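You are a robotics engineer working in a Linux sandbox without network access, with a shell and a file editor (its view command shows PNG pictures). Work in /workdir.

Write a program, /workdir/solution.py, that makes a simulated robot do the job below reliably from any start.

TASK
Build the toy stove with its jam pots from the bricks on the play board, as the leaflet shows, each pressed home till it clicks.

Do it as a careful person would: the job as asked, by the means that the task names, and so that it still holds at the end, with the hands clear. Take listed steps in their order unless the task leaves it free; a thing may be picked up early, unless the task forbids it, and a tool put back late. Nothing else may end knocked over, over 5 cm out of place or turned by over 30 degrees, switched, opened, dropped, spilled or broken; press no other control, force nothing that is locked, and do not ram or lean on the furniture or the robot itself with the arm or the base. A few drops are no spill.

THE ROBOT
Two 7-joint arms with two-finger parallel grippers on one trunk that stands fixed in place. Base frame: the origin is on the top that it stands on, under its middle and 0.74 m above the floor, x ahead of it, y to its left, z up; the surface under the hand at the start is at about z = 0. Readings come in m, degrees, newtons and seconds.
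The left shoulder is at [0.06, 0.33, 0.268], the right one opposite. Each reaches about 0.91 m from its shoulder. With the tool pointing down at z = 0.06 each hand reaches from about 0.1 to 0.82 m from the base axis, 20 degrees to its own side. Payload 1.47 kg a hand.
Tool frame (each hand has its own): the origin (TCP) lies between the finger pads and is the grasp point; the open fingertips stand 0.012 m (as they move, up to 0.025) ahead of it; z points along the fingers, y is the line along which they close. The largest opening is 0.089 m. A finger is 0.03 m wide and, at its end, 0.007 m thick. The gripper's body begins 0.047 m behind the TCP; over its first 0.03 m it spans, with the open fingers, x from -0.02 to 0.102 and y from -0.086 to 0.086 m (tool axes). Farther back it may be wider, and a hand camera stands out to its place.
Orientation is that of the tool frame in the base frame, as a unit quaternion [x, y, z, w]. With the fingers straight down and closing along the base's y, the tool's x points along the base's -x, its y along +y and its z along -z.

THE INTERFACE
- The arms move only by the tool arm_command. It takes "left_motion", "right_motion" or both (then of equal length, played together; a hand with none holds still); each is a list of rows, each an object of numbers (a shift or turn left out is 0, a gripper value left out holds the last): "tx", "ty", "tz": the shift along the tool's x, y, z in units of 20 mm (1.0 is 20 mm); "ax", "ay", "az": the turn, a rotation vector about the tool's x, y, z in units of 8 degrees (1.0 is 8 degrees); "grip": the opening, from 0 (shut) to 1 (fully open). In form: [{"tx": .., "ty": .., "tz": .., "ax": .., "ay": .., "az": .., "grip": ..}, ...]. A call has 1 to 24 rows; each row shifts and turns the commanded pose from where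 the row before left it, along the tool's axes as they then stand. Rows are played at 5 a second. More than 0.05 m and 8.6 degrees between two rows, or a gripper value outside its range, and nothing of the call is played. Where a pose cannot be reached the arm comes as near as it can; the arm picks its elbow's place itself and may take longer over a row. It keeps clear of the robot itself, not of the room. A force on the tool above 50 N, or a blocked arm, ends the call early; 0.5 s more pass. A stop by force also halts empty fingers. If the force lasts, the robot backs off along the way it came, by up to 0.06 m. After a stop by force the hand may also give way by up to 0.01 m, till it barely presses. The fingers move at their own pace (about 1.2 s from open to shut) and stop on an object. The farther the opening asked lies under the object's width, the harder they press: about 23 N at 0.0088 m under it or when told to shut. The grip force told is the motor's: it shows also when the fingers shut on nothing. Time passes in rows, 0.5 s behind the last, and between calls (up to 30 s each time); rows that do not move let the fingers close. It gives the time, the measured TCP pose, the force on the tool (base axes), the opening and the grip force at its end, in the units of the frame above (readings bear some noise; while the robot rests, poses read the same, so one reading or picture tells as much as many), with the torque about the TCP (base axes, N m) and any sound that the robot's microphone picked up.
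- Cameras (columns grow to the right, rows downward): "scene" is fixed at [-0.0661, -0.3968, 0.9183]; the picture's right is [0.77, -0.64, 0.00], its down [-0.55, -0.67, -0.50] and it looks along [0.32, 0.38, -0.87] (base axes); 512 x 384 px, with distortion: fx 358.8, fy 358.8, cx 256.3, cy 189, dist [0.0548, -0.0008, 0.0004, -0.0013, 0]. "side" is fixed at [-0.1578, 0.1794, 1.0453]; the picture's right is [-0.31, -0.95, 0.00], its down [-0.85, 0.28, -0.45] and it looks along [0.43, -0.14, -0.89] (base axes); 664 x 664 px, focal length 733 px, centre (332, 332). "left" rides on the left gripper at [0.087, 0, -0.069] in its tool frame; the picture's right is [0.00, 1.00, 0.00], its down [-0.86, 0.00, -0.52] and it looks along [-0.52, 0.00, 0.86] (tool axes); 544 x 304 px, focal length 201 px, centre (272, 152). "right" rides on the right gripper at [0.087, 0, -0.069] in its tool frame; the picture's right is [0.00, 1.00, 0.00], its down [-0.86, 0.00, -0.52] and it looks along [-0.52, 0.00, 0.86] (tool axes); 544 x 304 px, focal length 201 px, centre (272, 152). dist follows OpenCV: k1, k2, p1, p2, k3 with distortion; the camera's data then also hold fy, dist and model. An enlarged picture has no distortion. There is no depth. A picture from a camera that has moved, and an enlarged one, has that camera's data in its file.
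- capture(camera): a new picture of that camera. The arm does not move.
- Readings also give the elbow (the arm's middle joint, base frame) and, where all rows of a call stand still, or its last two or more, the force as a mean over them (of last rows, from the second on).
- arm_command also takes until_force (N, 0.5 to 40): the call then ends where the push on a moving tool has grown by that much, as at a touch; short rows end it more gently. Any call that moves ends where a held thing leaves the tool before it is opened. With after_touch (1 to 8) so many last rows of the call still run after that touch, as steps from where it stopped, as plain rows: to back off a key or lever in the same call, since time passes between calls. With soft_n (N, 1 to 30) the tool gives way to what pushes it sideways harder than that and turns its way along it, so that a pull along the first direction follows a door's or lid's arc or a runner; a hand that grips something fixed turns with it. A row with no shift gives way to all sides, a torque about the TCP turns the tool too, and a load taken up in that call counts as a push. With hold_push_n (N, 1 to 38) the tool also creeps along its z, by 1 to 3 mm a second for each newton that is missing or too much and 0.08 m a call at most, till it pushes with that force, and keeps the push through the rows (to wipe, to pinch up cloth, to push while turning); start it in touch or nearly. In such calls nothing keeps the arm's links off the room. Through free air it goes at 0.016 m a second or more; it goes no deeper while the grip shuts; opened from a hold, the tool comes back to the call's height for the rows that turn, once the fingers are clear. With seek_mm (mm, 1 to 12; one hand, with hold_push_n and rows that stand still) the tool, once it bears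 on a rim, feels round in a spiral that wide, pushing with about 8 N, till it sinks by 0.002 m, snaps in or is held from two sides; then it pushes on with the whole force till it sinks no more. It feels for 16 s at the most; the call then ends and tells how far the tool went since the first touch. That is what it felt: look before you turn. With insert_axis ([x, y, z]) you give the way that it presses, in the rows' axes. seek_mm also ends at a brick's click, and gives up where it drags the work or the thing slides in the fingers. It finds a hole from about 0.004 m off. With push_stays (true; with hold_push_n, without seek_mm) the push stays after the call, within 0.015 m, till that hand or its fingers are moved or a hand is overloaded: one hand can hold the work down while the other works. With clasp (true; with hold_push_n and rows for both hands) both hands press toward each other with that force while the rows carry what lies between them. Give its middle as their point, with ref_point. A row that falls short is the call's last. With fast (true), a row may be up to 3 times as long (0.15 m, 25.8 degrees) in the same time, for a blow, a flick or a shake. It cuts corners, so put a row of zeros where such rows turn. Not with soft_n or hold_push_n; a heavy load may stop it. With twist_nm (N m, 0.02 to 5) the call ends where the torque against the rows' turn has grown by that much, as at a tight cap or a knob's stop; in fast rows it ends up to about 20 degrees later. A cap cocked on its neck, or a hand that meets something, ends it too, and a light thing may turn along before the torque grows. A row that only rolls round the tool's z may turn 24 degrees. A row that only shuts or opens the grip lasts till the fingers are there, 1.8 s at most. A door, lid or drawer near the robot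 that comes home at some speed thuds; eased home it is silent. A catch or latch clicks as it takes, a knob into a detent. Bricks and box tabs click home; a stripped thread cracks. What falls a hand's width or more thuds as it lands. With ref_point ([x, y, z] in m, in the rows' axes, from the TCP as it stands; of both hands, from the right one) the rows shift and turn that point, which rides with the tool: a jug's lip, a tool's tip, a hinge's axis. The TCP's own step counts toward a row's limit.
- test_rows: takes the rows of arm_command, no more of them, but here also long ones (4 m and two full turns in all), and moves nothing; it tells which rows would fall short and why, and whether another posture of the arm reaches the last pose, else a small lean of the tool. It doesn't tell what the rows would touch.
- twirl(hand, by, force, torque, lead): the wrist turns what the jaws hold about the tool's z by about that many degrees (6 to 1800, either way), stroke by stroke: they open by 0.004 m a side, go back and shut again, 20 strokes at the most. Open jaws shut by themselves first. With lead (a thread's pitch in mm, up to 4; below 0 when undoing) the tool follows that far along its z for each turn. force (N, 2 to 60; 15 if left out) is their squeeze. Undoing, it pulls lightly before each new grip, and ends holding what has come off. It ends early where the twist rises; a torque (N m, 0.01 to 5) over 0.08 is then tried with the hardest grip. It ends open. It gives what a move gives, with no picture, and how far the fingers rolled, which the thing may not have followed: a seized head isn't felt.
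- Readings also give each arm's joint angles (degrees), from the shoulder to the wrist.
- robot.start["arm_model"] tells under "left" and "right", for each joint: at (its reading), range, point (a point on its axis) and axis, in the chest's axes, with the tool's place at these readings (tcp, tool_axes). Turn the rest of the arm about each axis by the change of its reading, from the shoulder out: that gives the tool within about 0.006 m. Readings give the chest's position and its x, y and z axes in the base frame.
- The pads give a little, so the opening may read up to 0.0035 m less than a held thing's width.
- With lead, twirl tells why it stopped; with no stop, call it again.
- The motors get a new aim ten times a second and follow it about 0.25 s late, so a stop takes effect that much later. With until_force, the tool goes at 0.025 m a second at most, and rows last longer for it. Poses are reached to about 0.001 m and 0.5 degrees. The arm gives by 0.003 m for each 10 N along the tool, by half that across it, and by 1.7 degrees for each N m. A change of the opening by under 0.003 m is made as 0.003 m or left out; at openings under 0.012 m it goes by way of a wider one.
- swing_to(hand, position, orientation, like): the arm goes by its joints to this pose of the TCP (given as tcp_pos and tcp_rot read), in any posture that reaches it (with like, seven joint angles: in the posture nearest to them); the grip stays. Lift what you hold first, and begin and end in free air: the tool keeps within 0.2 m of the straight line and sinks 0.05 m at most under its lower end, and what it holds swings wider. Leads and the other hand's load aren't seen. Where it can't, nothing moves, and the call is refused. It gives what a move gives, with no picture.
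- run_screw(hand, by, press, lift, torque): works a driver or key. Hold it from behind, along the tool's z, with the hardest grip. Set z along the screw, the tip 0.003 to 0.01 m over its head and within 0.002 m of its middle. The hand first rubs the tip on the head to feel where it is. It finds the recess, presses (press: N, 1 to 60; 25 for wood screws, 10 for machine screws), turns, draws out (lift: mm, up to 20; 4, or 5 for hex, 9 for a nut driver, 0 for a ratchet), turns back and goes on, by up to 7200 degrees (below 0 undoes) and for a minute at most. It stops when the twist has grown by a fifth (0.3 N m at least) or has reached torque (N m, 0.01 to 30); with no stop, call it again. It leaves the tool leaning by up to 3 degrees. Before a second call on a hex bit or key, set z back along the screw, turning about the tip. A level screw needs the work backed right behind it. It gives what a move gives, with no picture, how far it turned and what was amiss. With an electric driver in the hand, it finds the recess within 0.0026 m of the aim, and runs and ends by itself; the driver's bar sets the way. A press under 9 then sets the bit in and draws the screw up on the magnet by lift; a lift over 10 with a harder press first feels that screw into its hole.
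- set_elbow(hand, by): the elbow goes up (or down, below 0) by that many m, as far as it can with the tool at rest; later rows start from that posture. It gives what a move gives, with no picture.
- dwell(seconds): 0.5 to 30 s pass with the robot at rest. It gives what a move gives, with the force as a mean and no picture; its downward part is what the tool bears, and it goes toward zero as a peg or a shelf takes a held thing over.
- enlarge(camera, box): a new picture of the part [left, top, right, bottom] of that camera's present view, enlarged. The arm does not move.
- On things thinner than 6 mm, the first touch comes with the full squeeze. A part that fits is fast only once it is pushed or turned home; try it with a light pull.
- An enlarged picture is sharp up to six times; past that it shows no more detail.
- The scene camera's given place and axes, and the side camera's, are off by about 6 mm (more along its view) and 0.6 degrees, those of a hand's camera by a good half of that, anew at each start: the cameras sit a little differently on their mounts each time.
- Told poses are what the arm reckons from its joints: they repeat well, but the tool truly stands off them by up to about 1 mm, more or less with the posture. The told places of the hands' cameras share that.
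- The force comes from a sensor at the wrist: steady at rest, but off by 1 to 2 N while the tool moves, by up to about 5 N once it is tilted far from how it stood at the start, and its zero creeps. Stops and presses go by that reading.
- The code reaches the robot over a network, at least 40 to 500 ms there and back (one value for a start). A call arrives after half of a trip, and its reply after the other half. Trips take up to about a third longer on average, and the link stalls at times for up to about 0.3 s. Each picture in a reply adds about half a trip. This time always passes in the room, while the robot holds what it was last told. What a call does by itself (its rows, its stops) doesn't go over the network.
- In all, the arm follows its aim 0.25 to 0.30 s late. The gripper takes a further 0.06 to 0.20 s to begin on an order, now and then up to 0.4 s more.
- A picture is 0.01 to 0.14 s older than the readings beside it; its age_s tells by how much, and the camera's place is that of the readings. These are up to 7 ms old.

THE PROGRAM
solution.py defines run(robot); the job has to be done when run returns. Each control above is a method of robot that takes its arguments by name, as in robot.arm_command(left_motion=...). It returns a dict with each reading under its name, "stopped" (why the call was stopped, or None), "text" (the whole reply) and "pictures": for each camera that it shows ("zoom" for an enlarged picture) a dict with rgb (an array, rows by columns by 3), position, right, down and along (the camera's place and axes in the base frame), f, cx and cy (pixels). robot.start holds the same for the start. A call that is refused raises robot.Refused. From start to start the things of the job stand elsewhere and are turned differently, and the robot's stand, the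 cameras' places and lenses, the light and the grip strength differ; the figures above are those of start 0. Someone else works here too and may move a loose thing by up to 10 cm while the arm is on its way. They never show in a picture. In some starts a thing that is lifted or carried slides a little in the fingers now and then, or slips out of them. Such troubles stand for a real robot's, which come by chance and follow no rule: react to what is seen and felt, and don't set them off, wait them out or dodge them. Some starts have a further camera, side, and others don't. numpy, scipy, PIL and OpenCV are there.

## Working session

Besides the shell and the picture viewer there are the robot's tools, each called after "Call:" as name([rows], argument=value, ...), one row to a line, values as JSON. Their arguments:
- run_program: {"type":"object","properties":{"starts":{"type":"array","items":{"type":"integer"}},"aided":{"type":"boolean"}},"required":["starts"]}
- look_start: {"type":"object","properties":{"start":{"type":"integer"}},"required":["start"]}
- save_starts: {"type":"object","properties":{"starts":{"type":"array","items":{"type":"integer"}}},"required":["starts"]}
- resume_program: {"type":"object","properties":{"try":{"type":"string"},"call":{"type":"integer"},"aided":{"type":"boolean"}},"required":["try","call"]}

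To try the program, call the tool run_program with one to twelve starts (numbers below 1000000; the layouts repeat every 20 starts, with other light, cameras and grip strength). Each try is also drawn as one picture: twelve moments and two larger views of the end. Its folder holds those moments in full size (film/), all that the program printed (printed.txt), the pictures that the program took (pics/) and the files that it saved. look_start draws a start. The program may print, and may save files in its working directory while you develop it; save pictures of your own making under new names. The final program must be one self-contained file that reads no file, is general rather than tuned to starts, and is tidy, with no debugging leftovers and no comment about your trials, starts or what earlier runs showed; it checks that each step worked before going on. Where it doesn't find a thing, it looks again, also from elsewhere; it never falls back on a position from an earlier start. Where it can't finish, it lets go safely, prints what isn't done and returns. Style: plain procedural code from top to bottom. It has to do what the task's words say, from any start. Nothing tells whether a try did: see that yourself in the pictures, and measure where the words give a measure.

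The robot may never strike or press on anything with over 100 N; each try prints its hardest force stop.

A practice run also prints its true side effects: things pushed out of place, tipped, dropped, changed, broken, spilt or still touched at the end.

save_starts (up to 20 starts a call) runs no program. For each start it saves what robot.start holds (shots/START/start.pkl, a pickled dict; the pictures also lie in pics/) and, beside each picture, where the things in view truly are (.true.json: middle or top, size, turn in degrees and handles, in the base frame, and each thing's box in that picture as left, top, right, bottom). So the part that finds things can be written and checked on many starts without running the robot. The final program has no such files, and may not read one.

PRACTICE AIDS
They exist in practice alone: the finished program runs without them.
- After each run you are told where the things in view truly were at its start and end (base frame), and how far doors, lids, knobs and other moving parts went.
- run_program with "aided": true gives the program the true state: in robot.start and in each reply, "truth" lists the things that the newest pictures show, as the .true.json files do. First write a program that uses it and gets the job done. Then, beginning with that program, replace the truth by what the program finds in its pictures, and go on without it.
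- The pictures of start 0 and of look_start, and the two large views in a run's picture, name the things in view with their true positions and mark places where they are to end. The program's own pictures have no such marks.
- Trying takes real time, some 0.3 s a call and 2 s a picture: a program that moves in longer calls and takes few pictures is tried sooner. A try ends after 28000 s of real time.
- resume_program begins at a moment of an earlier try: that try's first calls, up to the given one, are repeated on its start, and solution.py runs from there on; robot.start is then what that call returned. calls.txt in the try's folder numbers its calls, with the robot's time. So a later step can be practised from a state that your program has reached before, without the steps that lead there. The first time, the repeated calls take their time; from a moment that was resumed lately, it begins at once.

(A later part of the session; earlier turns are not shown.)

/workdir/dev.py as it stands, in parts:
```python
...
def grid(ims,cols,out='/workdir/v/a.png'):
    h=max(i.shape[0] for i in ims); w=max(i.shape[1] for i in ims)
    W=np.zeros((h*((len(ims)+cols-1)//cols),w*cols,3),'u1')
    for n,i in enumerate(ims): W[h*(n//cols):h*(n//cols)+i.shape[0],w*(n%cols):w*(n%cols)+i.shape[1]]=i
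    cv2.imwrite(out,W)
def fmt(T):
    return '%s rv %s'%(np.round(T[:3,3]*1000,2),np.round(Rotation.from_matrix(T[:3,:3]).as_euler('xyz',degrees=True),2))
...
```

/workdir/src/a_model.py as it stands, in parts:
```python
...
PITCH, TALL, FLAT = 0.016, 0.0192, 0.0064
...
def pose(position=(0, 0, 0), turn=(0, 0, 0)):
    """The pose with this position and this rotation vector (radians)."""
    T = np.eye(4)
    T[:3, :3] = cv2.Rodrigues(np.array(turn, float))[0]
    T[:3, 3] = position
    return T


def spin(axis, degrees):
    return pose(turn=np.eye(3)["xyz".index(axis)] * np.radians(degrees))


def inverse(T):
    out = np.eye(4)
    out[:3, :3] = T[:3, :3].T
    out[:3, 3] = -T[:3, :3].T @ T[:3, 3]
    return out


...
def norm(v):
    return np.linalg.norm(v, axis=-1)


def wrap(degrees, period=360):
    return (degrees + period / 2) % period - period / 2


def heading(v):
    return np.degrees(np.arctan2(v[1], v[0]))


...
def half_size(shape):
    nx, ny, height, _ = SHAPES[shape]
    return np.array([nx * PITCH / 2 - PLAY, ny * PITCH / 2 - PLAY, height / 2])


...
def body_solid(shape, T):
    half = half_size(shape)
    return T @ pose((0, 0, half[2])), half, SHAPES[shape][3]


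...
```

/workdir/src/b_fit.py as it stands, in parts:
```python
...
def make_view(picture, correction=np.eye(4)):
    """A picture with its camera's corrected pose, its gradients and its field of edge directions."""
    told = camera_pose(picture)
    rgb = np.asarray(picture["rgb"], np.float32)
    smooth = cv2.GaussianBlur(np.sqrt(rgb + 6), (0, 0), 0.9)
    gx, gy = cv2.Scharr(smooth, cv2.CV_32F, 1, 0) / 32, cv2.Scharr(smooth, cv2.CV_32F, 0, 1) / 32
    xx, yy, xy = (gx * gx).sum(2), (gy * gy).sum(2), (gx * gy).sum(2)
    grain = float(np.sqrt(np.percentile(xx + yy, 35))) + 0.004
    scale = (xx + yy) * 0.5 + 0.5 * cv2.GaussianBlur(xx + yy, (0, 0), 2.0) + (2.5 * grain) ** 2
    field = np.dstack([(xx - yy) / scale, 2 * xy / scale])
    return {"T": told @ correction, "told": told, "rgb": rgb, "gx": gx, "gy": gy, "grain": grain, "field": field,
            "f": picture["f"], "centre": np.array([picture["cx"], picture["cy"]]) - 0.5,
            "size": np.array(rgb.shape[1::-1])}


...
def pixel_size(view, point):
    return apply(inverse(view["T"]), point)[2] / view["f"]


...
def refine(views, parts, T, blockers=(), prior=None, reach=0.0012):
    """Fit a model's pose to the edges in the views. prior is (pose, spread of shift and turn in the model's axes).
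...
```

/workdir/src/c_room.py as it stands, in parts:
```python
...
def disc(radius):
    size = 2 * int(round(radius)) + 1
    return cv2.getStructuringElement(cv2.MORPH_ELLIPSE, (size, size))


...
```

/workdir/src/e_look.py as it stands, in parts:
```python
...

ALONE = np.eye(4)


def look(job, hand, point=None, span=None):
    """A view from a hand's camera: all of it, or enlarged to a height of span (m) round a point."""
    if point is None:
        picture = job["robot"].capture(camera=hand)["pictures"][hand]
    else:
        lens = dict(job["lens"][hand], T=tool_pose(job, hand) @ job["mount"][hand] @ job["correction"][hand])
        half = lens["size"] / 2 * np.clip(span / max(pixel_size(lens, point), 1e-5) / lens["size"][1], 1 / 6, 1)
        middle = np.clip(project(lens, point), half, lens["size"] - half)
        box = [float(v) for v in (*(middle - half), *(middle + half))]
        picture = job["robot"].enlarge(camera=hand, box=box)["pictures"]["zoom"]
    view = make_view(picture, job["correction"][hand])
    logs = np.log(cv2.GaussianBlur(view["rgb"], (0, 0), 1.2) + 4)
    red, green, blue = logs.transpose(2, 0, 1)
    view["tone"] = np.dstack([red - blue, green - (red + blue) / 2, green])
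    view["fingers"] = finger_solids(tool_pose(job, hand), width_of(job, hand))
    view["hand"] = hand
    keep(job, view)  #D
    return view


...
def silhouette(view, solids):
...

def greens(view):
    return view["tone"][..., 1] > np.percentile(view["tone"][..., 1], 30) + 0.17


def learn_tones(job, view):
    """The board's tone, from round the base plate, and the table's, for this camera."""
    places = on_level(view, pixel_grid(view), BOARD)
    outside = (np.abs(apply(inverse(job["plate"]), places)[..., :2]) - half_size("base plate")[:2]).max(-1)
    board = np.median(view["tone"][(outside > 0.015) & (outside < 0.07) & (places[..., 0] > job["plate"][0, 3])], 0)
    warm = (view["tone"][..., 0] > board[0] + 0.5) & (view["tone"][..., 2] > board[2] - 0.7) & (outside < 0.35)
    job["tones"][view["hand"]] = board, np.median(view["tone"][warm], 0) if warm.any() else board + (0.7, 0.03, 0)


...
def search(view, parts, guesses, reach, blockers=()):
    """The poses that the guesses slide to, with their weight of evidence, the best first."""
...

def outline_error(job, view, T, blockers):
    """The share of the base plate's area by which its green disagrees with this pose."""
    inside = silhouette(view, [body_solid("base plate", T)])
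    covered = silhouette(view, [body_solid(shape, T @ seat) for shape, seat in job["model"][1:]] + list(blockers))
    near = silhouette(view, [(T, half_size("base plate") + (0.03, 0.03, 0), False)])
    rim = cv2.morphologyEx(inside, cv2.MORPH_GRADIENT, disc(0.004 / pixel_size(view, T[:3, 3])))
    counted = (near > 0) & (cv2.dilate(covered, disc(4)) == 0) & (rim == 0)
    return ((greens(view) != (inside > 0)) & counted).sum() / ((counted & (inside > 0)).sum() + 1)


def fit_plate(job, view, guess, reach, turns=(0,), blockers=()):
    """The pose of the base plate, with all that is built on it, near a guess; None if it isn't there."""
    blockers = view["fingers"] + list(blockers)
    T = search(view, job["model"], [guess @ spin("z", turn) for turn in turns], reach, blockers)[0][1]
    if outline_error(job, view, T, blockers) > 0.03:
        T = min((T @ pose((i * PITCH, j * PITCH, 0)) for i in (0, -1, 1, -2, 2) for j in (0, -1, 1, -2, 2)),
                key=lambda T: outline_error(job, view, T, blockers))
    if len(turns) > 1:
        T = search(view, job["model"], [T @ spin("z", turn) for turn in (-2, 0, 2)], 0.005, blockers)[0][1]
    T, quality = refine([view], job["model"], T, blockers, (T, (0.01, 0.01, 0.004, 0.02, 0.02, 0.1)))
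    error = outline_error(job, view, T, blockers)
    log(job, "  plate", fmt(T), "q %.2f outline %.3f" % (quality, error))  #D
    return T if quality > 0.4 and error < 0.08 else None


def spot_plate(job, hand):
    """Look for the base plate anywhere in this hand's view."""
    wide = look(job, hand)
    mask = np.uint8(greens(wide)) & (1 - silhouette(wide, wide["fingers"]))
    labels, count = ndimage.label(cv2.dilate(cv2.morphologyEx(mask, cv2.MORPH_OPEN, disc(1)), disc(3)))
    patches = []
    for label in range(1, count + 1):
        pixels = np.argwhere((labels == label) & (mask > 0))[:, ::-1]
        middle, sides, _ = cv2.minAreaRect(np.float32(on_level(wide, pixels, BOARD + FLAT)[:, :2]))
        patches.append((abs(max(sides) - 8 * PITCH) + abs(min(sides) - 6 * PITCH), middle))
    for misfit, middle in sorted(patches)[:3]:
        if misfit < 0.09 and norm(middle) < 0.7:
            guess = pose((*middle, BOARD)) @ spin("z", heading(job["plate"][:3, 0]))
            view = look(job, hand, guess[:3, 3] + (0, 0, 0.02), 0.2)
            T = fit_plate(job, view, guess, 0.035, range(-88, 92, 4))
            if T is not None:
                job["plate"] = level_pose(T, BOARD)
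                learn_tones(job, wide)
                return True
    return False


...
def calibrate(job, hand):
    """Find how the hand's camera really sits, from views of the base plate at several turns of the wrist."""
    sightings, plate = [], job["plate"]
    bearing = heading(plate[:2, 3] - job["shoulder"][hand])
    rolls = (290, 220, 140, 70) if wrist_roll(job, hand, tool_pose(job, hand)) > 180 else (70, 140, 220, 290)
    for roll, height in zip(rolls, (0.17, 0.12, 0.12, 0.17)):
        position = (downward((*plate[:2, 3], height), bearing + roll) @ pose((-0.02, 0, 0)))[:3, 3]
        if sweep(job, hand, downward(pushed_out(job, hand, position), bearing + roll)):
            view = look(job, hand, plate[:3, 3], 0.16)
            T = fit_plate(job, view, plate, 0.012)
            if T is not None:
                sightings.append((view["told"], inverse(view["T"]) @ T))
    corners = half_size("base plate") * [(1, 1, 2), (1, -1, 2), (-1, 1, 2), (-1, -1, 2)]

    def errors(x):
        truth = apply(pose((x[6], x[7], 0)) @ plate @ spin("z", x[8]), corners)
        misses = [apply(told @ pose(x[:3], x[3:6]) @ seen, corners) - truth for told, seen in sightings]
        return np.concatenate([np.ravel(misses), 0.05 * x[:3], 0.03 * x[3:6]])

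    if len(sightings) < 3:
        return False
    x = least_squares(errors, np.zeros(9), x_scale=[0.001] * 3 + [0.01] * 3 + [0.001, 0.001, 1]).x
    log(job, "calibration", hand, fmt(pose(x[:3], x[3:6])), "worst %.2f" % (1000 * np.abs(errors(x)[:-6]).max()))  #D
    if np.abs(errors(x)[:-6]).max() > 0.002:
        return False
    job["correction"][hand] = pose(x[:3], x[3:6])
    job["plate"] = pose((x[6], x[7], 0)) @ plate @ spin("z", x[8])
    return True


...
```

```bash
cd /workdir && ls runs/008_start13; cut -c1-220 runs/008_start13/log.txt | head -70
```

```text
calls.txt
film
film.png
log.txt
pics
printed.txt
solution.py
views
   5.7     > r 24  [ 309.9 -327.6  251.9] yaw -175.1 lean 0.1 F [-0.3, 0.0, -0.2] w 88.7 0 [ -7 -47   6 151   4  76  -9]
   6.7     > r 2  [ 304.9 -339.5  251. ] yaw 177.8 lean 0.2 F [0.2, 0.0, 0.2] w 88.7 0 [-10 -48   6 152   4  76  -4]
  12.1     > l 24  [279.2 425.8 282.3] yaw -179.3 lean 0.4 F [-0.1, 0.1, 0.0] w 88.7 0 [-25 -49   1 147   1  82 -24]
  17.5     > l 24  [290.9  59.2 248.8] yaw -0.2 lean 0.3 F [0.1, -0.1, 0.0] w 88.7 0 [  42  -23    7  136    3   67 -133]
  18.3     > l 1  [290.8  59.8 248.4] yaw -0.0 lean 0.1 F [0.0, 0.1, -0.1] w 88.7 0 [  42  -23    7  136    3   67 -133]
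  18.3     picture 1 left zoom 1.0
  18.3     picture 2 left zoom 2.2
  18.3   plate [278.3 258.2   5.3] [ -0.    0.3 -88.9] q 0.81 outline 0.000
  22.9     > r 9  [299.9 -82.1 251.6] yaw -134.1 lean 0.4 F [0.0, -0.2, 0.2] w 88.7 0 [ 13 -29  28 137  14  70 -13]
  25.4     > l 9  [296.9 272.  169.6] yaw 52.2 lean 0.3 F [0.0, 0.1, 0.0] w 88.7 0 [  17  -45   -3  164   -2   61 -112]
  25.4     picture 3 left zoom 2.2
  25.4   plate [278.  257.5   5.6] [ -0.5   0.2 -88.8] q 0.76 outline 0.092
  28.4     > l 10  [297.2 267.8 120.6] yaw 121.7 lean 0.5 F [0.1, -0.2, 0.1] w 88.7 0 [  3 -39  14 168  11  51 -52]
  28.4     picture 4 left zoom 1.9
  28.4   plate [279.3 259.4   5.5] [ -0.2   0.2 -88.9] q 0.78 outline 0.086
  31.9     > l 13  [288.3 239.3 120.1] yaw -158.4 lean 0.5 F [0.1, 0.0, 0.0] w 88.7 0 [ -8 -45  34 168  28  55  22]
  31.9     picture 5 left zoom 1.9
  31.9   plate [277.6 261.7   6.1] [ -0.2   0.1 -88.9] q 0.79 outline 0.005
  34.8     > l 10  [285.7 235.7 169.8] yaw -88.1 lean 0.3 F [-0.2, -0.1, -0.1] w 88.7 0 [-23 -59  42 161  37  74  82]
  34.8     picture 6 left zoom 2.2
  34.8   plate [274.9 261.    6.1] [ -0.2   0.4 -88.9] q 0.75 outline 0.239
  40.6     > l 24  [307.  278.7 239. ] yaw 116.2 lean 0.3 F [0.1, 0.0, 0.1] w 88.7 0 [  9 -46   2 153   2  73 -54]
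  42.2     > l 5  [310.2 285.3 250.6] yaw 89.9 lean 0.2 F [0.3, -0.1, 0.0] w 88.7 0 [ 16 -46  -4 150  -3  75 -77]
  42.2     picture 7 left zoom 1.0
  42.2     picture 8 left zoom 3.5
  42.2     picture 9 left zoom 4.4
  42.2     picture 10 left zoom 2.9
  42.2     picture 11 left zoom 3.5
  42.2     picture 12 left zoom 4.2
  45.3     > l 9  [309.2 514.9 250.4] yaw 90.2 lean 0.1 F [-0.1, 0.0, 0.0] w 88.7 0 [   3  -39  -32  142  -20   74 -107]
  45.3     picture 13 left zoom 1.0
  45.3     picture 14 left zoom 3.1
  45.3     picture 15 left zoom 4.3
  45.3     picture 16 left zoom 3.8
  45.3     picture 17 left zoom 3.1
  45.3     picture 18 left zoom 3.4
  45.3     picture 19 left zoom 4.4
  48.5     > l 9  [310.6 745.2 251.1] yaw 90.0 lean 0.2 F [-0.1, -0.2, -0.2] w 88.7 0 [  11    6  -72  111    6   68 -154]
  48.5     picture 20 left zoom 1.0
  48.5     picture 21 left zoom 3.1
  48.5     picture 22 left zoom 3.0
  53.6     > l 21  [300.  598.7 250.2] yaw -131.8 lean 0.5 F [0.0, 0.1, -0.1] w 88.7 0 [-12 -27 -32 135 -14  68  13]
  56.5     > r 11  [290.3 258.2 249.3] yaw -90.2 lean 0.3 F [0.1, -0.2, 0.2] w 88.7 0 [ 44  39  41  67 -24  82  -9]
  56.5     picture 23 right zoom 1.0
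  56.5     picture 24 right zoom 2.2
  56.5   plate [272.7 245.2  10.4] [ -0.1   0.8 -88.4] q 0.66 outline 0.191
  56.5     picture 25 right zoom 2.8
  56.5   plate [623.3 115.2   3.6] [  0.    0.6 -89.2] q 0.15 outline 0.587
  63.9     > r 13  [298.8 258.  170.4] yaw -0.1 lean 0.3 F [0.2, 0.2, 0.0] w 88.7 0 [ 34  48  54  75 -38  75 -92]
  63.9     picture 26 right zoom 2.2
  63.9   plate [276.  253.6   9.8] [ -0.4   0.2 -88.4] q 0.87 outline 0.016
  66.8     > r 10  [284.8 238.8 119.7] yaw -70.5 lean 0.6 F [-0.1, 0.1, -0.1] w 88.7 0 [ 37  42  43  87 -30  64 -24]
  66.8     picture 27 right zoom 1.8
  66.8   plate [271.7 259.2   9.8] [ -0.2  -0.1 -88.4] q 0.85 outline 0.143
  70.4     > r 13  [260.6 248.  120.2] yaw -150.5 lean 0.3 F [0.3, -0.2, -0.1] w 88.7 0 [ 49  36  28  89 -19  59  52]
  70.4     picture 28 right zoom 1.8
  70.4   plate [276.5 265.1   9.6] [ -0.4  -0.1 -88.3] q 0.76 outline 0.129
  73.4     > r 10  [263.3 271.4 169.8] yaw 139.8 lean 0.0 F [0.0, -0.1, -0.1] w 88.7 0 [ 60  36  17  77 -11  68 118]
  73.4     picture 29 right zoom 2.2
  73.4   plate [283.  262.3  10.1] [ -0.2  -0.2 -88.3] q 0.82 outline 0.166
  78.6     > r 21  [310.  231.4 249.6] yaw -90.2 lean 0.4 F [0.0, -0.1, -0.3] w 88.7 0 [ 40  33  38  74 -20  79 -13]
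  78.6     picture 30 right zoom 1.0
```

```bash
cd /workdir && cat >> dev.py <<'E'
import pickle
def loadview(run,n):
    d=pickle.load(open(f'/workdir/runs/{run}/views/{n:03d}.pkl','rb'))
    T=d['told']
    pic={'rgb':d['rgb'],'position':T[:3,3],'right':T[:3,0],'down':T[:3,1],'along':T[:3,2],'f':d['f'],'cx':d['centre'][0]+0.5,'cy':d['centre'][1]+0.5}
    v=make_view(pic,inverse(T)@d['T']); v['fingers']=d['fingers']; v['hand']=d['hand']
    return v,d['job']
def log(job,*a):
    if VERBOSE: print(*a)
VERBOSE=True
def bgr(v,g=1.3): return np.clip(v['rgb']*g,0,255).astype('u1')[...,::-1].copy()
def heat(x,a,b): return cv2.applyColorMap(np.clip((x-a)/(b-a)*255,0,255).astype('u1'),cv2.COLORMAP_TURBO)
E
python3 - <<'E'
import re
s=open('/workdir/src/e_look.py').read()
a=s.index('    logs = np.log(cv2.GaussianBlur(view["rgb"]'); b=s.index('    view["fingers"] = finger_solids')
s=s[:a]+s[b:]
open('/workdir/src/e_look.py','w').write(s)
s=open('/workdir/src/b_fit.py').read()
s=s.replace('''    """A picture with its camera's corrected pose, its gradients and its field of edge directions."""''','''    """A picture with its camera's corrected pose, its gradients, its field of edge directions
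    and its tone: warmth, greenness and light."""''')
s=s.replace('''    return {"T": told @ correction, "told": told, "rgb": rgb, "gx": gx, "gy": gy, "grain": grain, "field": field,
            "f": picture["f"], "centre": np.array([picture["cx"], picture["cy"]]) - 0.5,
''','''    red, green, blue = np.log(cv2.GaussianBlur(rgb, (0, 0), 1.2) + 4).transpose(2, 0, 1)
    return {"T": told @ correction, "told": told, "rgb": rgb, "gx": gx, "gy": gy, "grain": grain, "field": field,
            "tone": np.dstack([red - blue, green - (red + blue) / 2, green]),
            "f": picture["f"], "centre": np.array([picture["cx"], picture["cy"]]) - 0.5,
''')
open('/workdir/src/b_fit.py','w').write(s)
E
cat > t1.py <<'E'
from dev import *
ims=[]
for run,n in [('008_start13',1),('008_start13',6),('008_start13',7),('008_start13',20),('008_start13',23),('008_start13',29),('008_start18',1),('008_start18',4),('008_start18',7)]:
    v,j=loadview(run,n)
    im=bgr(v); m=silhouette(v,v['fingers']); im[cv2.morphologyEx(m,cv2.MORPH_GRADIENT,disc(1))>0]=(0,255,255)
    ims+=[im,heat(v['tone'][...,1],-0.1,0.7)]
grid(ims,4)
E
python3 t1.py
```

```text
(no output)
```

View /workdir/v/a.png

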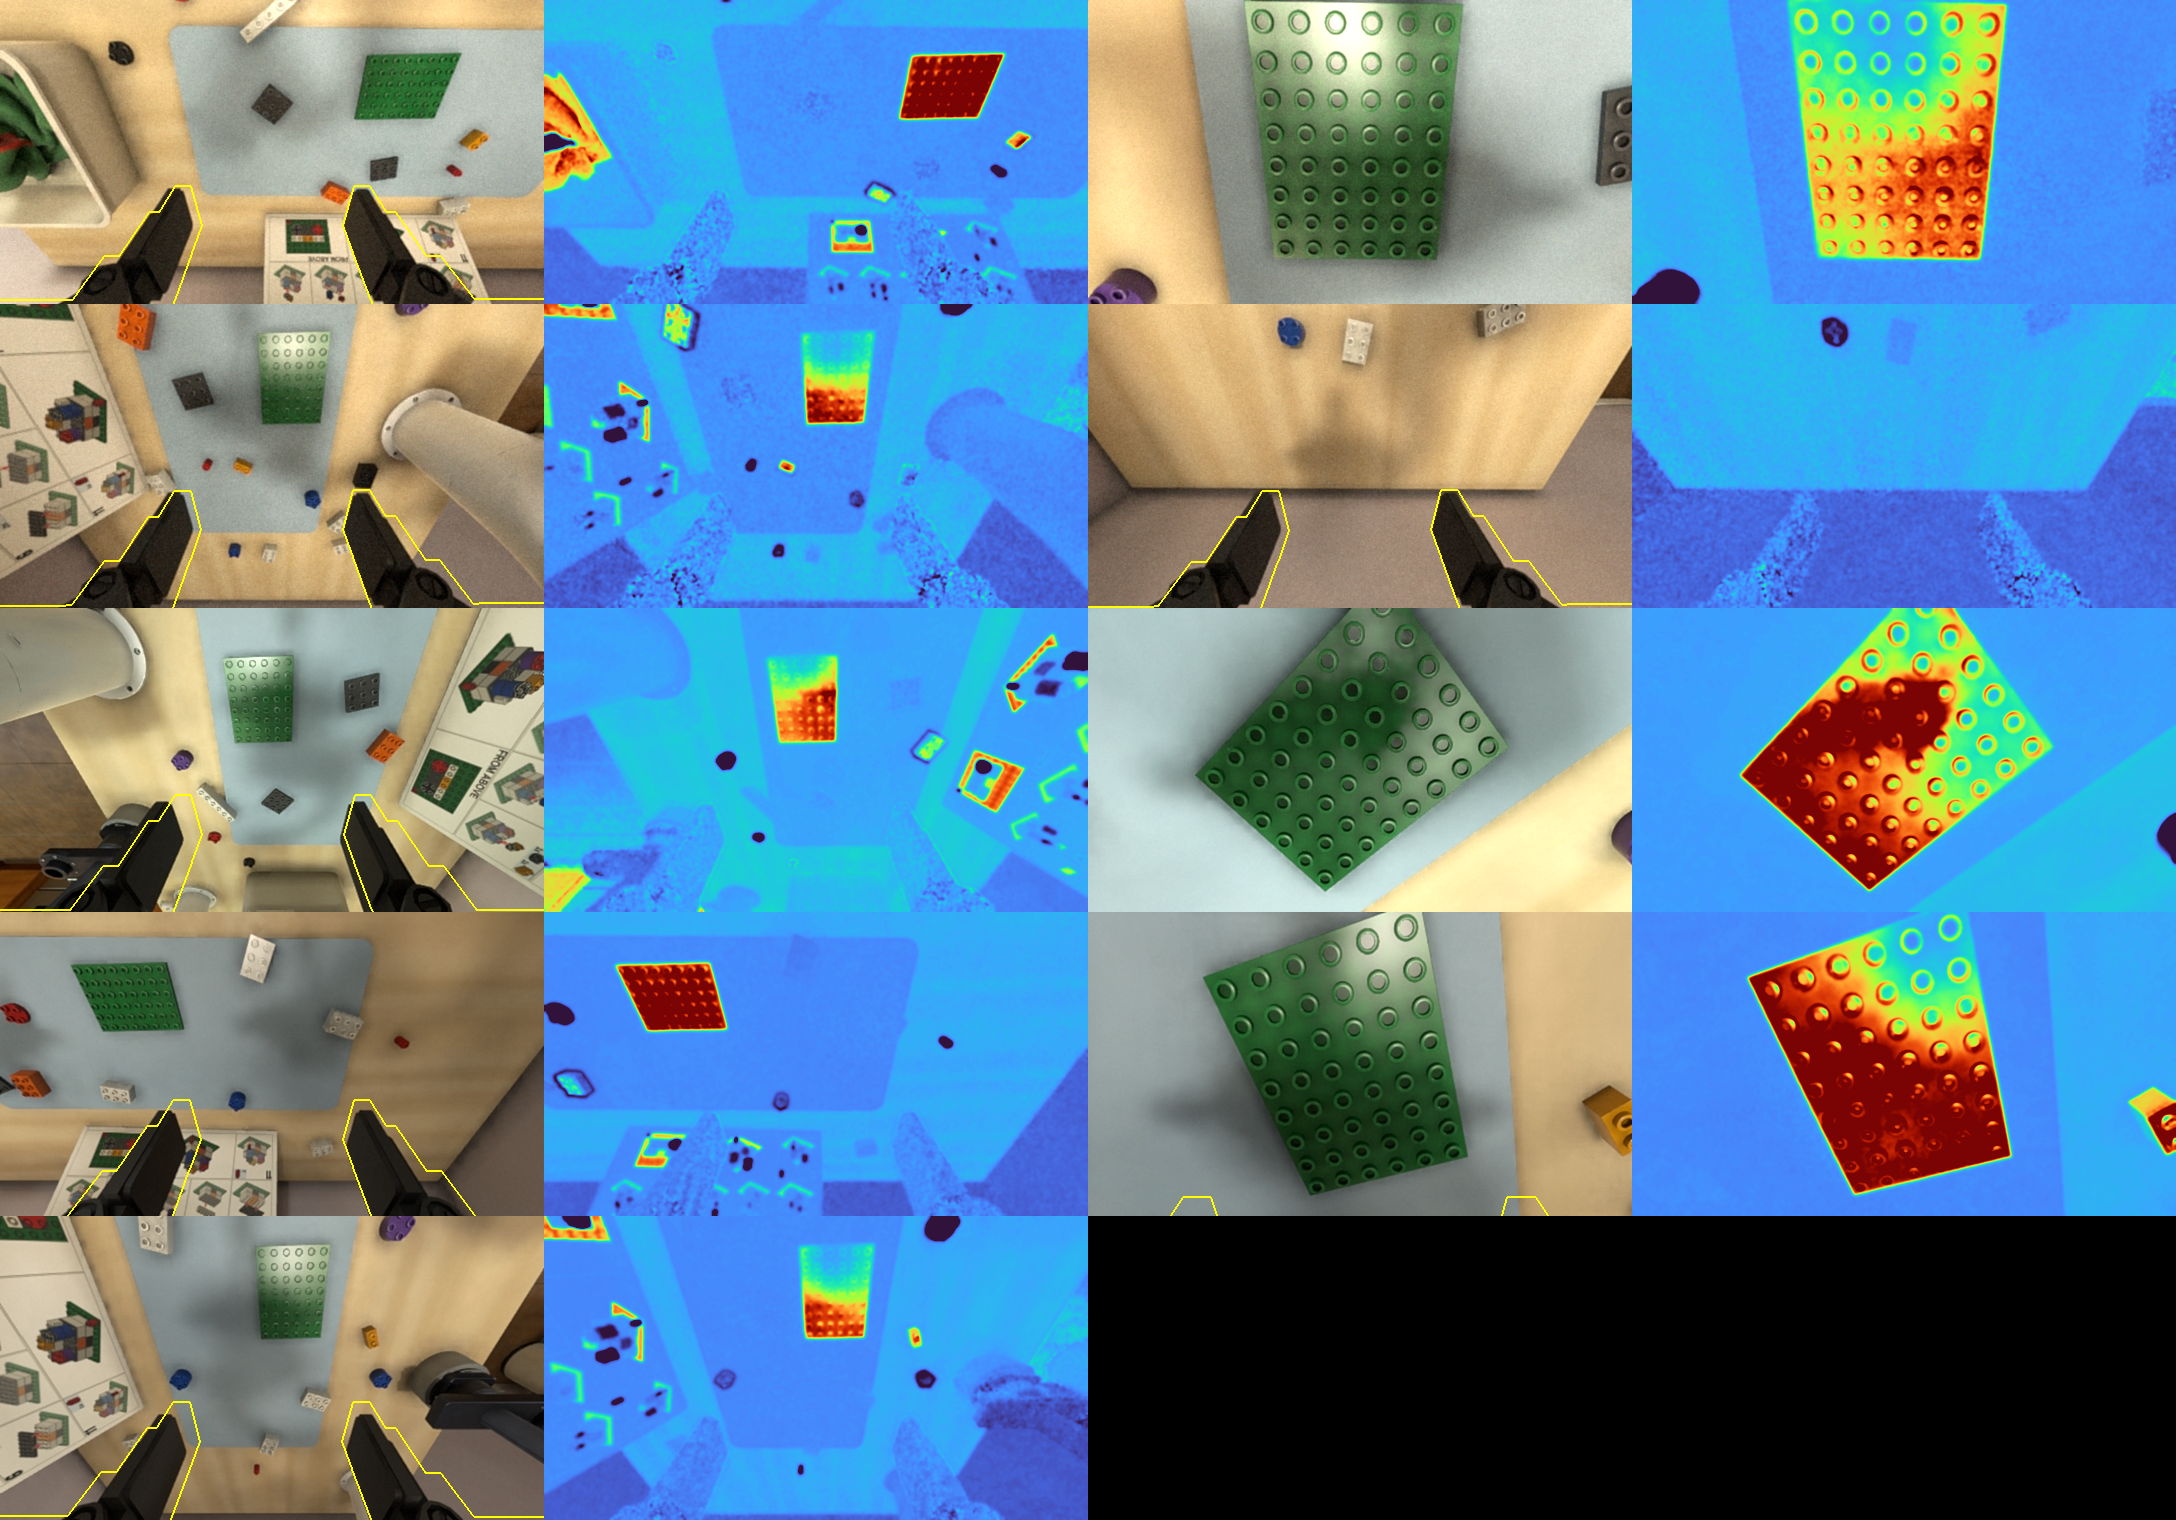

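```bash
cd /workdir && python3 - <<'E'
s=open('/workdir/src/e_look.py').read()
a=s.index('def greens(view)'); b=s.index('def learn_tones')
s=s[:a]+s[b:]
old=s[s.index('def outline_error'):s.index('def fit_plate')]
new='''def outline_error(job, view, T, blockers):
    """The share of the base plate's area by which its green disagrees with this pose. Glare may pale it."""
    inside = silhouette(view, [body_solid("base plate", T)])
    covered = silhouette(view, [body_solid(shape, T @ seat) for shape, seat in job["model"][1:]] + list(blockers))
    near = silhouette(view, [(T, half_size("base plate") + (0.03, 0.03, 0), False)])
    margin = disc(0.004 / pixel_size(view, T[:3, 3]))
    counted = (near > 0) & (cv2.dilate(covered, margin) == 0)
    within, beyond = counted & (cv2.erode(inside, margin) > 0), counted & (cv2.dilate(inside, margin) == 0)
    if not within.any() or not beyond.any():
        return 1.0
    greenness = view["tone"][..., 1] - np.percentile(view["tone"][..., 1][beyond], 35)
    return ((greenness[within] < 0.03).sum() + (greenness[beyond] > 0.2).sum()) / within.sum()


'''
s=s.replace(old,new)
s=s.replace('''    mask = np.uint8(greens(wide)) & (1 - silhouette(wide, wide["fingers"]))
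''','''    greenness = wide["tone"][..., 1]
    mask = np.uint8(greenness > np.median(greenness) + 0.11) & (1 - silhouette(wide, wide["fingers"]))
''')
open('/workdir/src/e_look.py','w').write(s)
E
cat > t1.py <<'E'
from dev import *
for run,ns in [('008_start13',[2,3,4,5,6,24,26,27,28,29]),('008_start18',[2,3,4,5,6])]:
  for n in ns:
    v,j=loadview(run,n); t=time.time()
    P=pose((0.278,0.259 if '13' in run else -0.141,0.006))@spin('z',-88)
    T=fit_plate(j,v,P,0.012) if n not in (2,24) else fit_plate(j,v,pose((0.01,-0.02,0))@P,0.035,range(-88,92,4))
    print(n,'%.2f s'%(time.time()-t),[round(outline_error(j,v,T@pose(d),v['fingers']),3) for d in [(PITCH,0,0),(-PITCH,0,0),(0,PITCH,0),(0,-PITCH,0)]])
E
python3 t1.py
```

```text
  plate [278.32 258.18   5.26] rv [ -0.03   0.34 -88.88] q 0.81 outline 0.000
2 1.81 s [np.float64(0.191), np.float64(0.172), np.float64(0.275), np.float64(0.263)]
  plate [278.05 257.47   5.64] rv [ -0.53   0.23 -88.81] q 0.76 outline 0.002
3 0.15 s [np.float64(0.17), np.float64(0.18), np.float64(0.212), np.float64(0.247)]
  plate [279.34 259.43   5.55] rv [ -0.22   0.24 -88.93] q 0.78 outline 0.003
4 0.15 s [np.float64(0.168), np.float64(0.137), np.float64(0.241), np.float64(0.228)]
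  plate [277.56 261.71   6.1 ] rv [ -0.17   0.09 -88.87] q 0.79 outline 0.000
5 0.15 s [np.float64(0.205), np.float64(0.194), np.float64(0.241), np.float64(0.263)]
  plate [274.91 260.96   6.11] rv [ -0.24   0.41 -88.93] q 0.75 outline 0.011
6 0.15 s [np.float64(0.124), np.float64(0.073), np.float64(0.234), np.float64(0.278)]
  plate [272.24 260.65   9.27] rv [ -0.34  -0.24 -88.49] q 0.78 outline 0.003
24 1.82 s [np.float64(0.079), np.float64(0.199), np.float64(0.213), np.float64(0.262)]
  plate [275.97 253.57   9.83] rv [ -0.38   0.19 -88.37] q 0.87 outline 0.000
26 0.15 s [np.float64(0.196), np.float64(0.194), np.float64(0.248), np.float64(0.269)]
  plate [271.71 259.27   9.91] rv [ -0.15  -0.01 -88.36] q 0.85 outline 0.006
27 0.15 s [np.float64(0.165), np.float64(0.131), np.float64(0.21), np.float64(0.267)]
  plate [276.7  265.29  10.15] rv [ -0.03  -0.16 -88.27] q 0.83 outline 0.004
28 0.22 s [np.float64(0.2), np.float64(0.185), np.float64(0.233), np.float64(0.191)]
  plate [283.07 262.33  10.09] rv [ -0.39  -0.22 -88.27] q 0.80 outline 0.000
29 0.16 s [np.float64(0.172), np.float64(0.128), np.float64(0.208), np.float64(0.233)]
  plate [ 276.01 -128.7    13.28] rv [-0.44 -0.31  1.59] q 0.64 outline 0.394Traceback (most recent call last):
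  File "/workdir/t1.py", line 7, in <module>
    print(n,'%.2f s'%(time.time()-t),[round(outline_error(j,v,T@pose(d),v['fingers']),3) for d in [(PITCH,0,0),(-PITCH,0,0),(0,PITCH,0),(0,-PITCH,0)]])
                                                              ~^~~~~~~~
ValueError: matmul: Input operand 0 does not have enough dimensions (has 0, gufunc core with signature (n?,k),(k,m?)->(n?,m?) requires 1)
```

```bash
cd /workdir && python3 - <<'E'
s=open('/workdir/src/e_look.py').read()
old=s[s.index('def fit_plate'):s.index('    T, quality = refine([view], job["model"]')]
new='''def fit_plate(job, view, guess, reach, turns=(0,), blockers=()):
    """The pose of the base plate, with all that is built on it, near a guess; None if it isn't there.
    The studs give the grid, and the outline tells which of its places is the right one."""
    blockers = view["fingers"] + list(blockers)
    T = search(view, job["model"], [guess @ spin("z", turn) for turn in turns], reach, blockers)[0][1]
    if outline_error(job, view, T, blockers) > 0.03:
        quarter = -90 * np.sign(wrap(heading(T[:3, 0]) - heading(guess[:3, 0])))
        T = min((T @ pose((i * PITCH, j * PITCH, 0)) @ spin("z", turn) for turn in (0, quarter)
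                 for i in (0, -1, 1, -2, 2) for j in (0, -1, 1, -2, 2)), key=lambda T: outline_error(job, view, T, blockers))
    if len(turns) > 1 or norm(T[:3, 3] - guess[:3, 3]) > 0.008:
        T = search(view, job["model"], [T @ spin("z", turn) for turn in (-3, -1.5, 0, 1.5, 3)], 0.005, blockers)[0][1]
'''
s=s.replace(old,new).replace('range(-88, 92, 4)','range(-45, 46, 3)')
s=s.replace('quality > 0.4 and error < 0.08','quality > 0.4 and error < 0.06')
open('/workdir/src/e_look.py','w').write(s)
E
sed -i 's/range(-88,92,4)/range(-45,46,3)/' t1.py; python3 t1.py | grep plate
```

```text
  plate [278.32 258.18   5.26] rv [ -0.03   0.34 -88.88] q 0.81 outline 0.000
  plate [278.05 257.47   5.64] rv [ -0.53   0.23 -88.81] q 0.76 outline 0.002
  plate [279.34 259.43   5.55] rv [ -0.22   0.24 -88.93] q 0.78 outline 0.003
  plate [277.56 261.71   6.1 ] rv [ -0.17   0.09 -88.87] q 0.79 outline 0.000
  plate [274.91 260.96   6.11] rv [ -0.24   0.41 -88.93] q 0.75 outline 0.011
  plate [272.24 260.65   9.27] rv [ -0.34  -0.24 -88.49] q 0.78 outline 0.003
  plate [275.97 253.57   9.83] rv [ -0.38   0.19 -88.37] q 0.87 outline 0.000
  plate [271.71 259.27   9.91] rv [ -0.15  -0.01 -88.36] q 0.85 outline 0.006
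  plate [276.7  265.29  10.15] rv [ -0.03  -0.16 -88.27] q 0.83 outline 0.004
  plate [283.07 262.33  10.09] rv [ -0.39  -0.22 -88.27] q 0.80 outline 0.000
  plate [ 276.45 -144.76   13.24] rv [  0.26  -0.36 -88.44] q 0.91 outline 0.000
  plate [ 277.47 -144.18    7.73] rv [ -0.76  -0.28 -88.03] q 0.49 outline 0.000
  plate [ 282.02 -140.22    8.06] rv [  1.44   1.7  -88.41] q 0.44 outline 0.009
  plate [ 278.08 -137.26    7.88] rv [ -1.9   -0.17 -87.93] q 0.38 outline 0.005Traceback (most recent call last):
  File "/workdir/t1.py", line 7, in <module>
    print(n,'%.2f s'%(time.time()-t),[round(outline_error(j,v,T@pose(d),v['fingers']),3) for d in [(PITCH,0,0),(-PITCH,0,0),(0,PITCH,0),(0,-PITCH,0)]])
                                                              ~^~~~~~~~
ValueError: matmul: Input operand 0 does not have enough dimensions (has 0, gufunc core with signature (n?,k),(k,m?)->(n?,m?) requires 1)
```

```bash
cd /workdir && python3 - <<'E'
s=open('/workdir/src/e_look.py').read()
old=s[s.index('def fit_plate'):s.index('def spot_plate')]
new='''def nearer_and_farther(view, T, heights):
    """The pose moved along the line of sight by each of these heights."""
    way = view["T"][:3, 3] - T[:3, 3]
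    return [pose(way / way[2] * height) @ T for height in heights]


def fit_plate(job, view, guess, reach, turns=(0,), heights=(0,), blockers=()):
    """The pose of the base plate, with all that is built on it, near a guess; None if it isn't there.
    The studs give the grid, and the outline tells which of its places is the right one."""
    model, blockers = job["model"], view["fingers"] + list(blockers)
    T = search(view, model, [guess @ spin("z", turn) for turn in turns], reach, blockers)[0][1]
    T = search(view, model, nearer_and_farther(view, T, heights), 0.006, blockers)[0][1]
    if outline_error(job, view, T, blockers) > 0.03:
        quarter = -90 * np.sign(wrap(heading(T[:3, 0]) - heading(guess[:3, 0])))
        places = [T @ pose((i * PITCH, j * PITCH, 0)) @ spin("z", turn)
                  for turn in (0, quarter) for i in (0, -1, 1, -2, 2) for j in (0, -1, 1, -2, 2)]
        T = min(places, key=lambda place: outline_error(job, view, place, blockers))
    if len(turns) > 1 or norm(T[:3, 3] - guess[:3, 3]) > 0.003:
        T = search(view, model, [T @ spin("z", turn) for turn in (-3, -1.5, 0, 1.5, 3)], 0.005, blockers)[0][1]
    T, quality = refine([view], model, T, blockers, (T, (0.01, 0.01, 0.004, 0.02, 0.02, 0.1)))
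    error = outline_error(job, view, T, blockers)
    log(job, "  plate", fmt(T), "q %.2f outline %.3f" % (quality, error))  #D
    return T if quality > 0.5 and error < 0.06 else None


'''
s=s.replace(old,new)
s=s.replace('range(-45, 46, 3))','range(-45, 46, 3), UNSURE_HEIGHTS)').replace('T = fit_plate(job, view, plate, 0.012)','T = fit_plate(job, view, plate, 0.015, heights=UNSURE_HEIGHTS)')
s=s.replace('ALONE = np.eye(4)\n','UNSURE_HEIGHTS = np.arange(-4, 5) * 0.003\n')
open('/workdir/src/e_look.py','w').write(s)
E
cat > t1.py <<'E'
from dev import *
for run,ns in [('008_start13',[2,3,4,5,6,24,26,27,28,29]),('008_start18',[2,3,4,5,6])]:
  for n in ns:
    v,j=loadview(run,n); t=time.time()
    P=pose((0.278,0.259 if '13' in run else -0.141,0.006))@spin('z',-90)
    T=fit_plate(j,v,P,0.015,heights=UNSURE_HEIGHTS) if n not in (2,24) else fit_plate(j,v,pose((0.01,-0.02,0))@P,0.035,range(-45,46,3),UNSURE_HEIGHTS)
E
python3 t1.py | grep plate; grep -E "plate|calib" runs/008_start18/log.txt
```

```text
  plate [278.32 258.18   5.26] rv [ -0.03   0.34 -88.88] q 0.81 outline 0.000
  plate [278.05 257.47   5.64] rv [ -0.53   0.22 -88.82] q 0.76 outline 0.002
  plate [279.34 259.43   5.55] rv [ -0.22   0.24 -88.93] q 0.78 outline 0.003
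  plate [277.56 261.71   6.11] rv [ -0.17   0.09 -88.87] q 0.79 outline 0.000
  plate [274.91 260.96   6.11] rv [ -0.24   0.41 -88.93] q 0.75 outline 0.011
  plate [272.24 260.67   9.32] rv [ -0.36  -0.21 -88.49] q 0.78 outline 0.003
  plate [275.95 253.57   9.87] rv [ -0.38   0.18 -88.37] q 0.87 outline 0.000
  plate [271.68 259.36  10.08] rv [ -0.17   0.06 -88.36] q 0.85 outline 0.006
  plate [276.71 265.29  10.16] rv [ -0.03  -0.17 -88.27] q 0.84 outline 0.004
  plate [283.05 262.29  10.15] rv [ -0.24  -0.19 -88.33] q 0.82 outline 0.000
  plate [ 276.44 -144.74   13.27] rv [  0.26  -0.35 -88.44] q 0.91 outline 0.000
  plate [ 276.4  -144.29   13.55] rv [  0.02  -0.14 -88.42] q 0.86 outline 0.000
  plate [ 280.67 -143.27   13.86] rv [  0.25   0.12 -88.43] q 0.85 outline 0.008
  plate [ 280.8  -138.47   13.73] rv [  0.13   0.17 -88.44] q 0.82 outline 0.004
  plate [ 276.51 -137.03   13.71] rv [ -0.16   0.31 -88.43] q 0.79 outline 0.001
   9.3   plate [ 276.4 -144.8   13.2] [  0.3  -0.4 -88.4] q 0.91 outline 0.000
  17.2   plate [ 277.5 -144.2    7.7] [ -0.9  -0.2 -88.4] q 0.49 outline 0.011
  20.8   plate [ 281.4 -140.3    6.5] [  0.3   0.6 -88.4] q 0.34 outline 0.110
  25.0   plate [ 278.4 -137.1    7.5] [ -0.7  -0.8 -88.2] q 0.31 outline 0.104
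  28.6   plate [ 276.4 -138.4    9.5] [  1.1  -1.6 -88.1] q 0.56 outline 0.173
  53.4   plate [ 606.2 -286.1    8.8] [ -0.    0.5 -92.7] q 0.13 outline 0.547
  53.4   plate [ 276.1 -141.5    2.3] [ -3.1   0.7 -88.9] q 0.46 outline 0.189
  53.4   plate [-330.2 -550.7    4.5] [   0.    -0.4 -153.9] q 0.12 outline 0.835
  63.4   plate [ 281.1 -143.     2.1] [  2.1   0.1 -88.2] q 0.40 outline 0.011
  67.1   plate [ 276.8 -140.6    5.1] [ -0.   -0.5 -88.4] q 0.23 outline 0.205
  71.3   plate [ 276.3 -139.6    3.8] [ -1.6  -0.6 -88.2] q 0.30 outline 0.037
  75.0   plate [ 279.  -138.3    5.2] [  0.9  -0.  -88.7] q 0.33 outline 0.148
```

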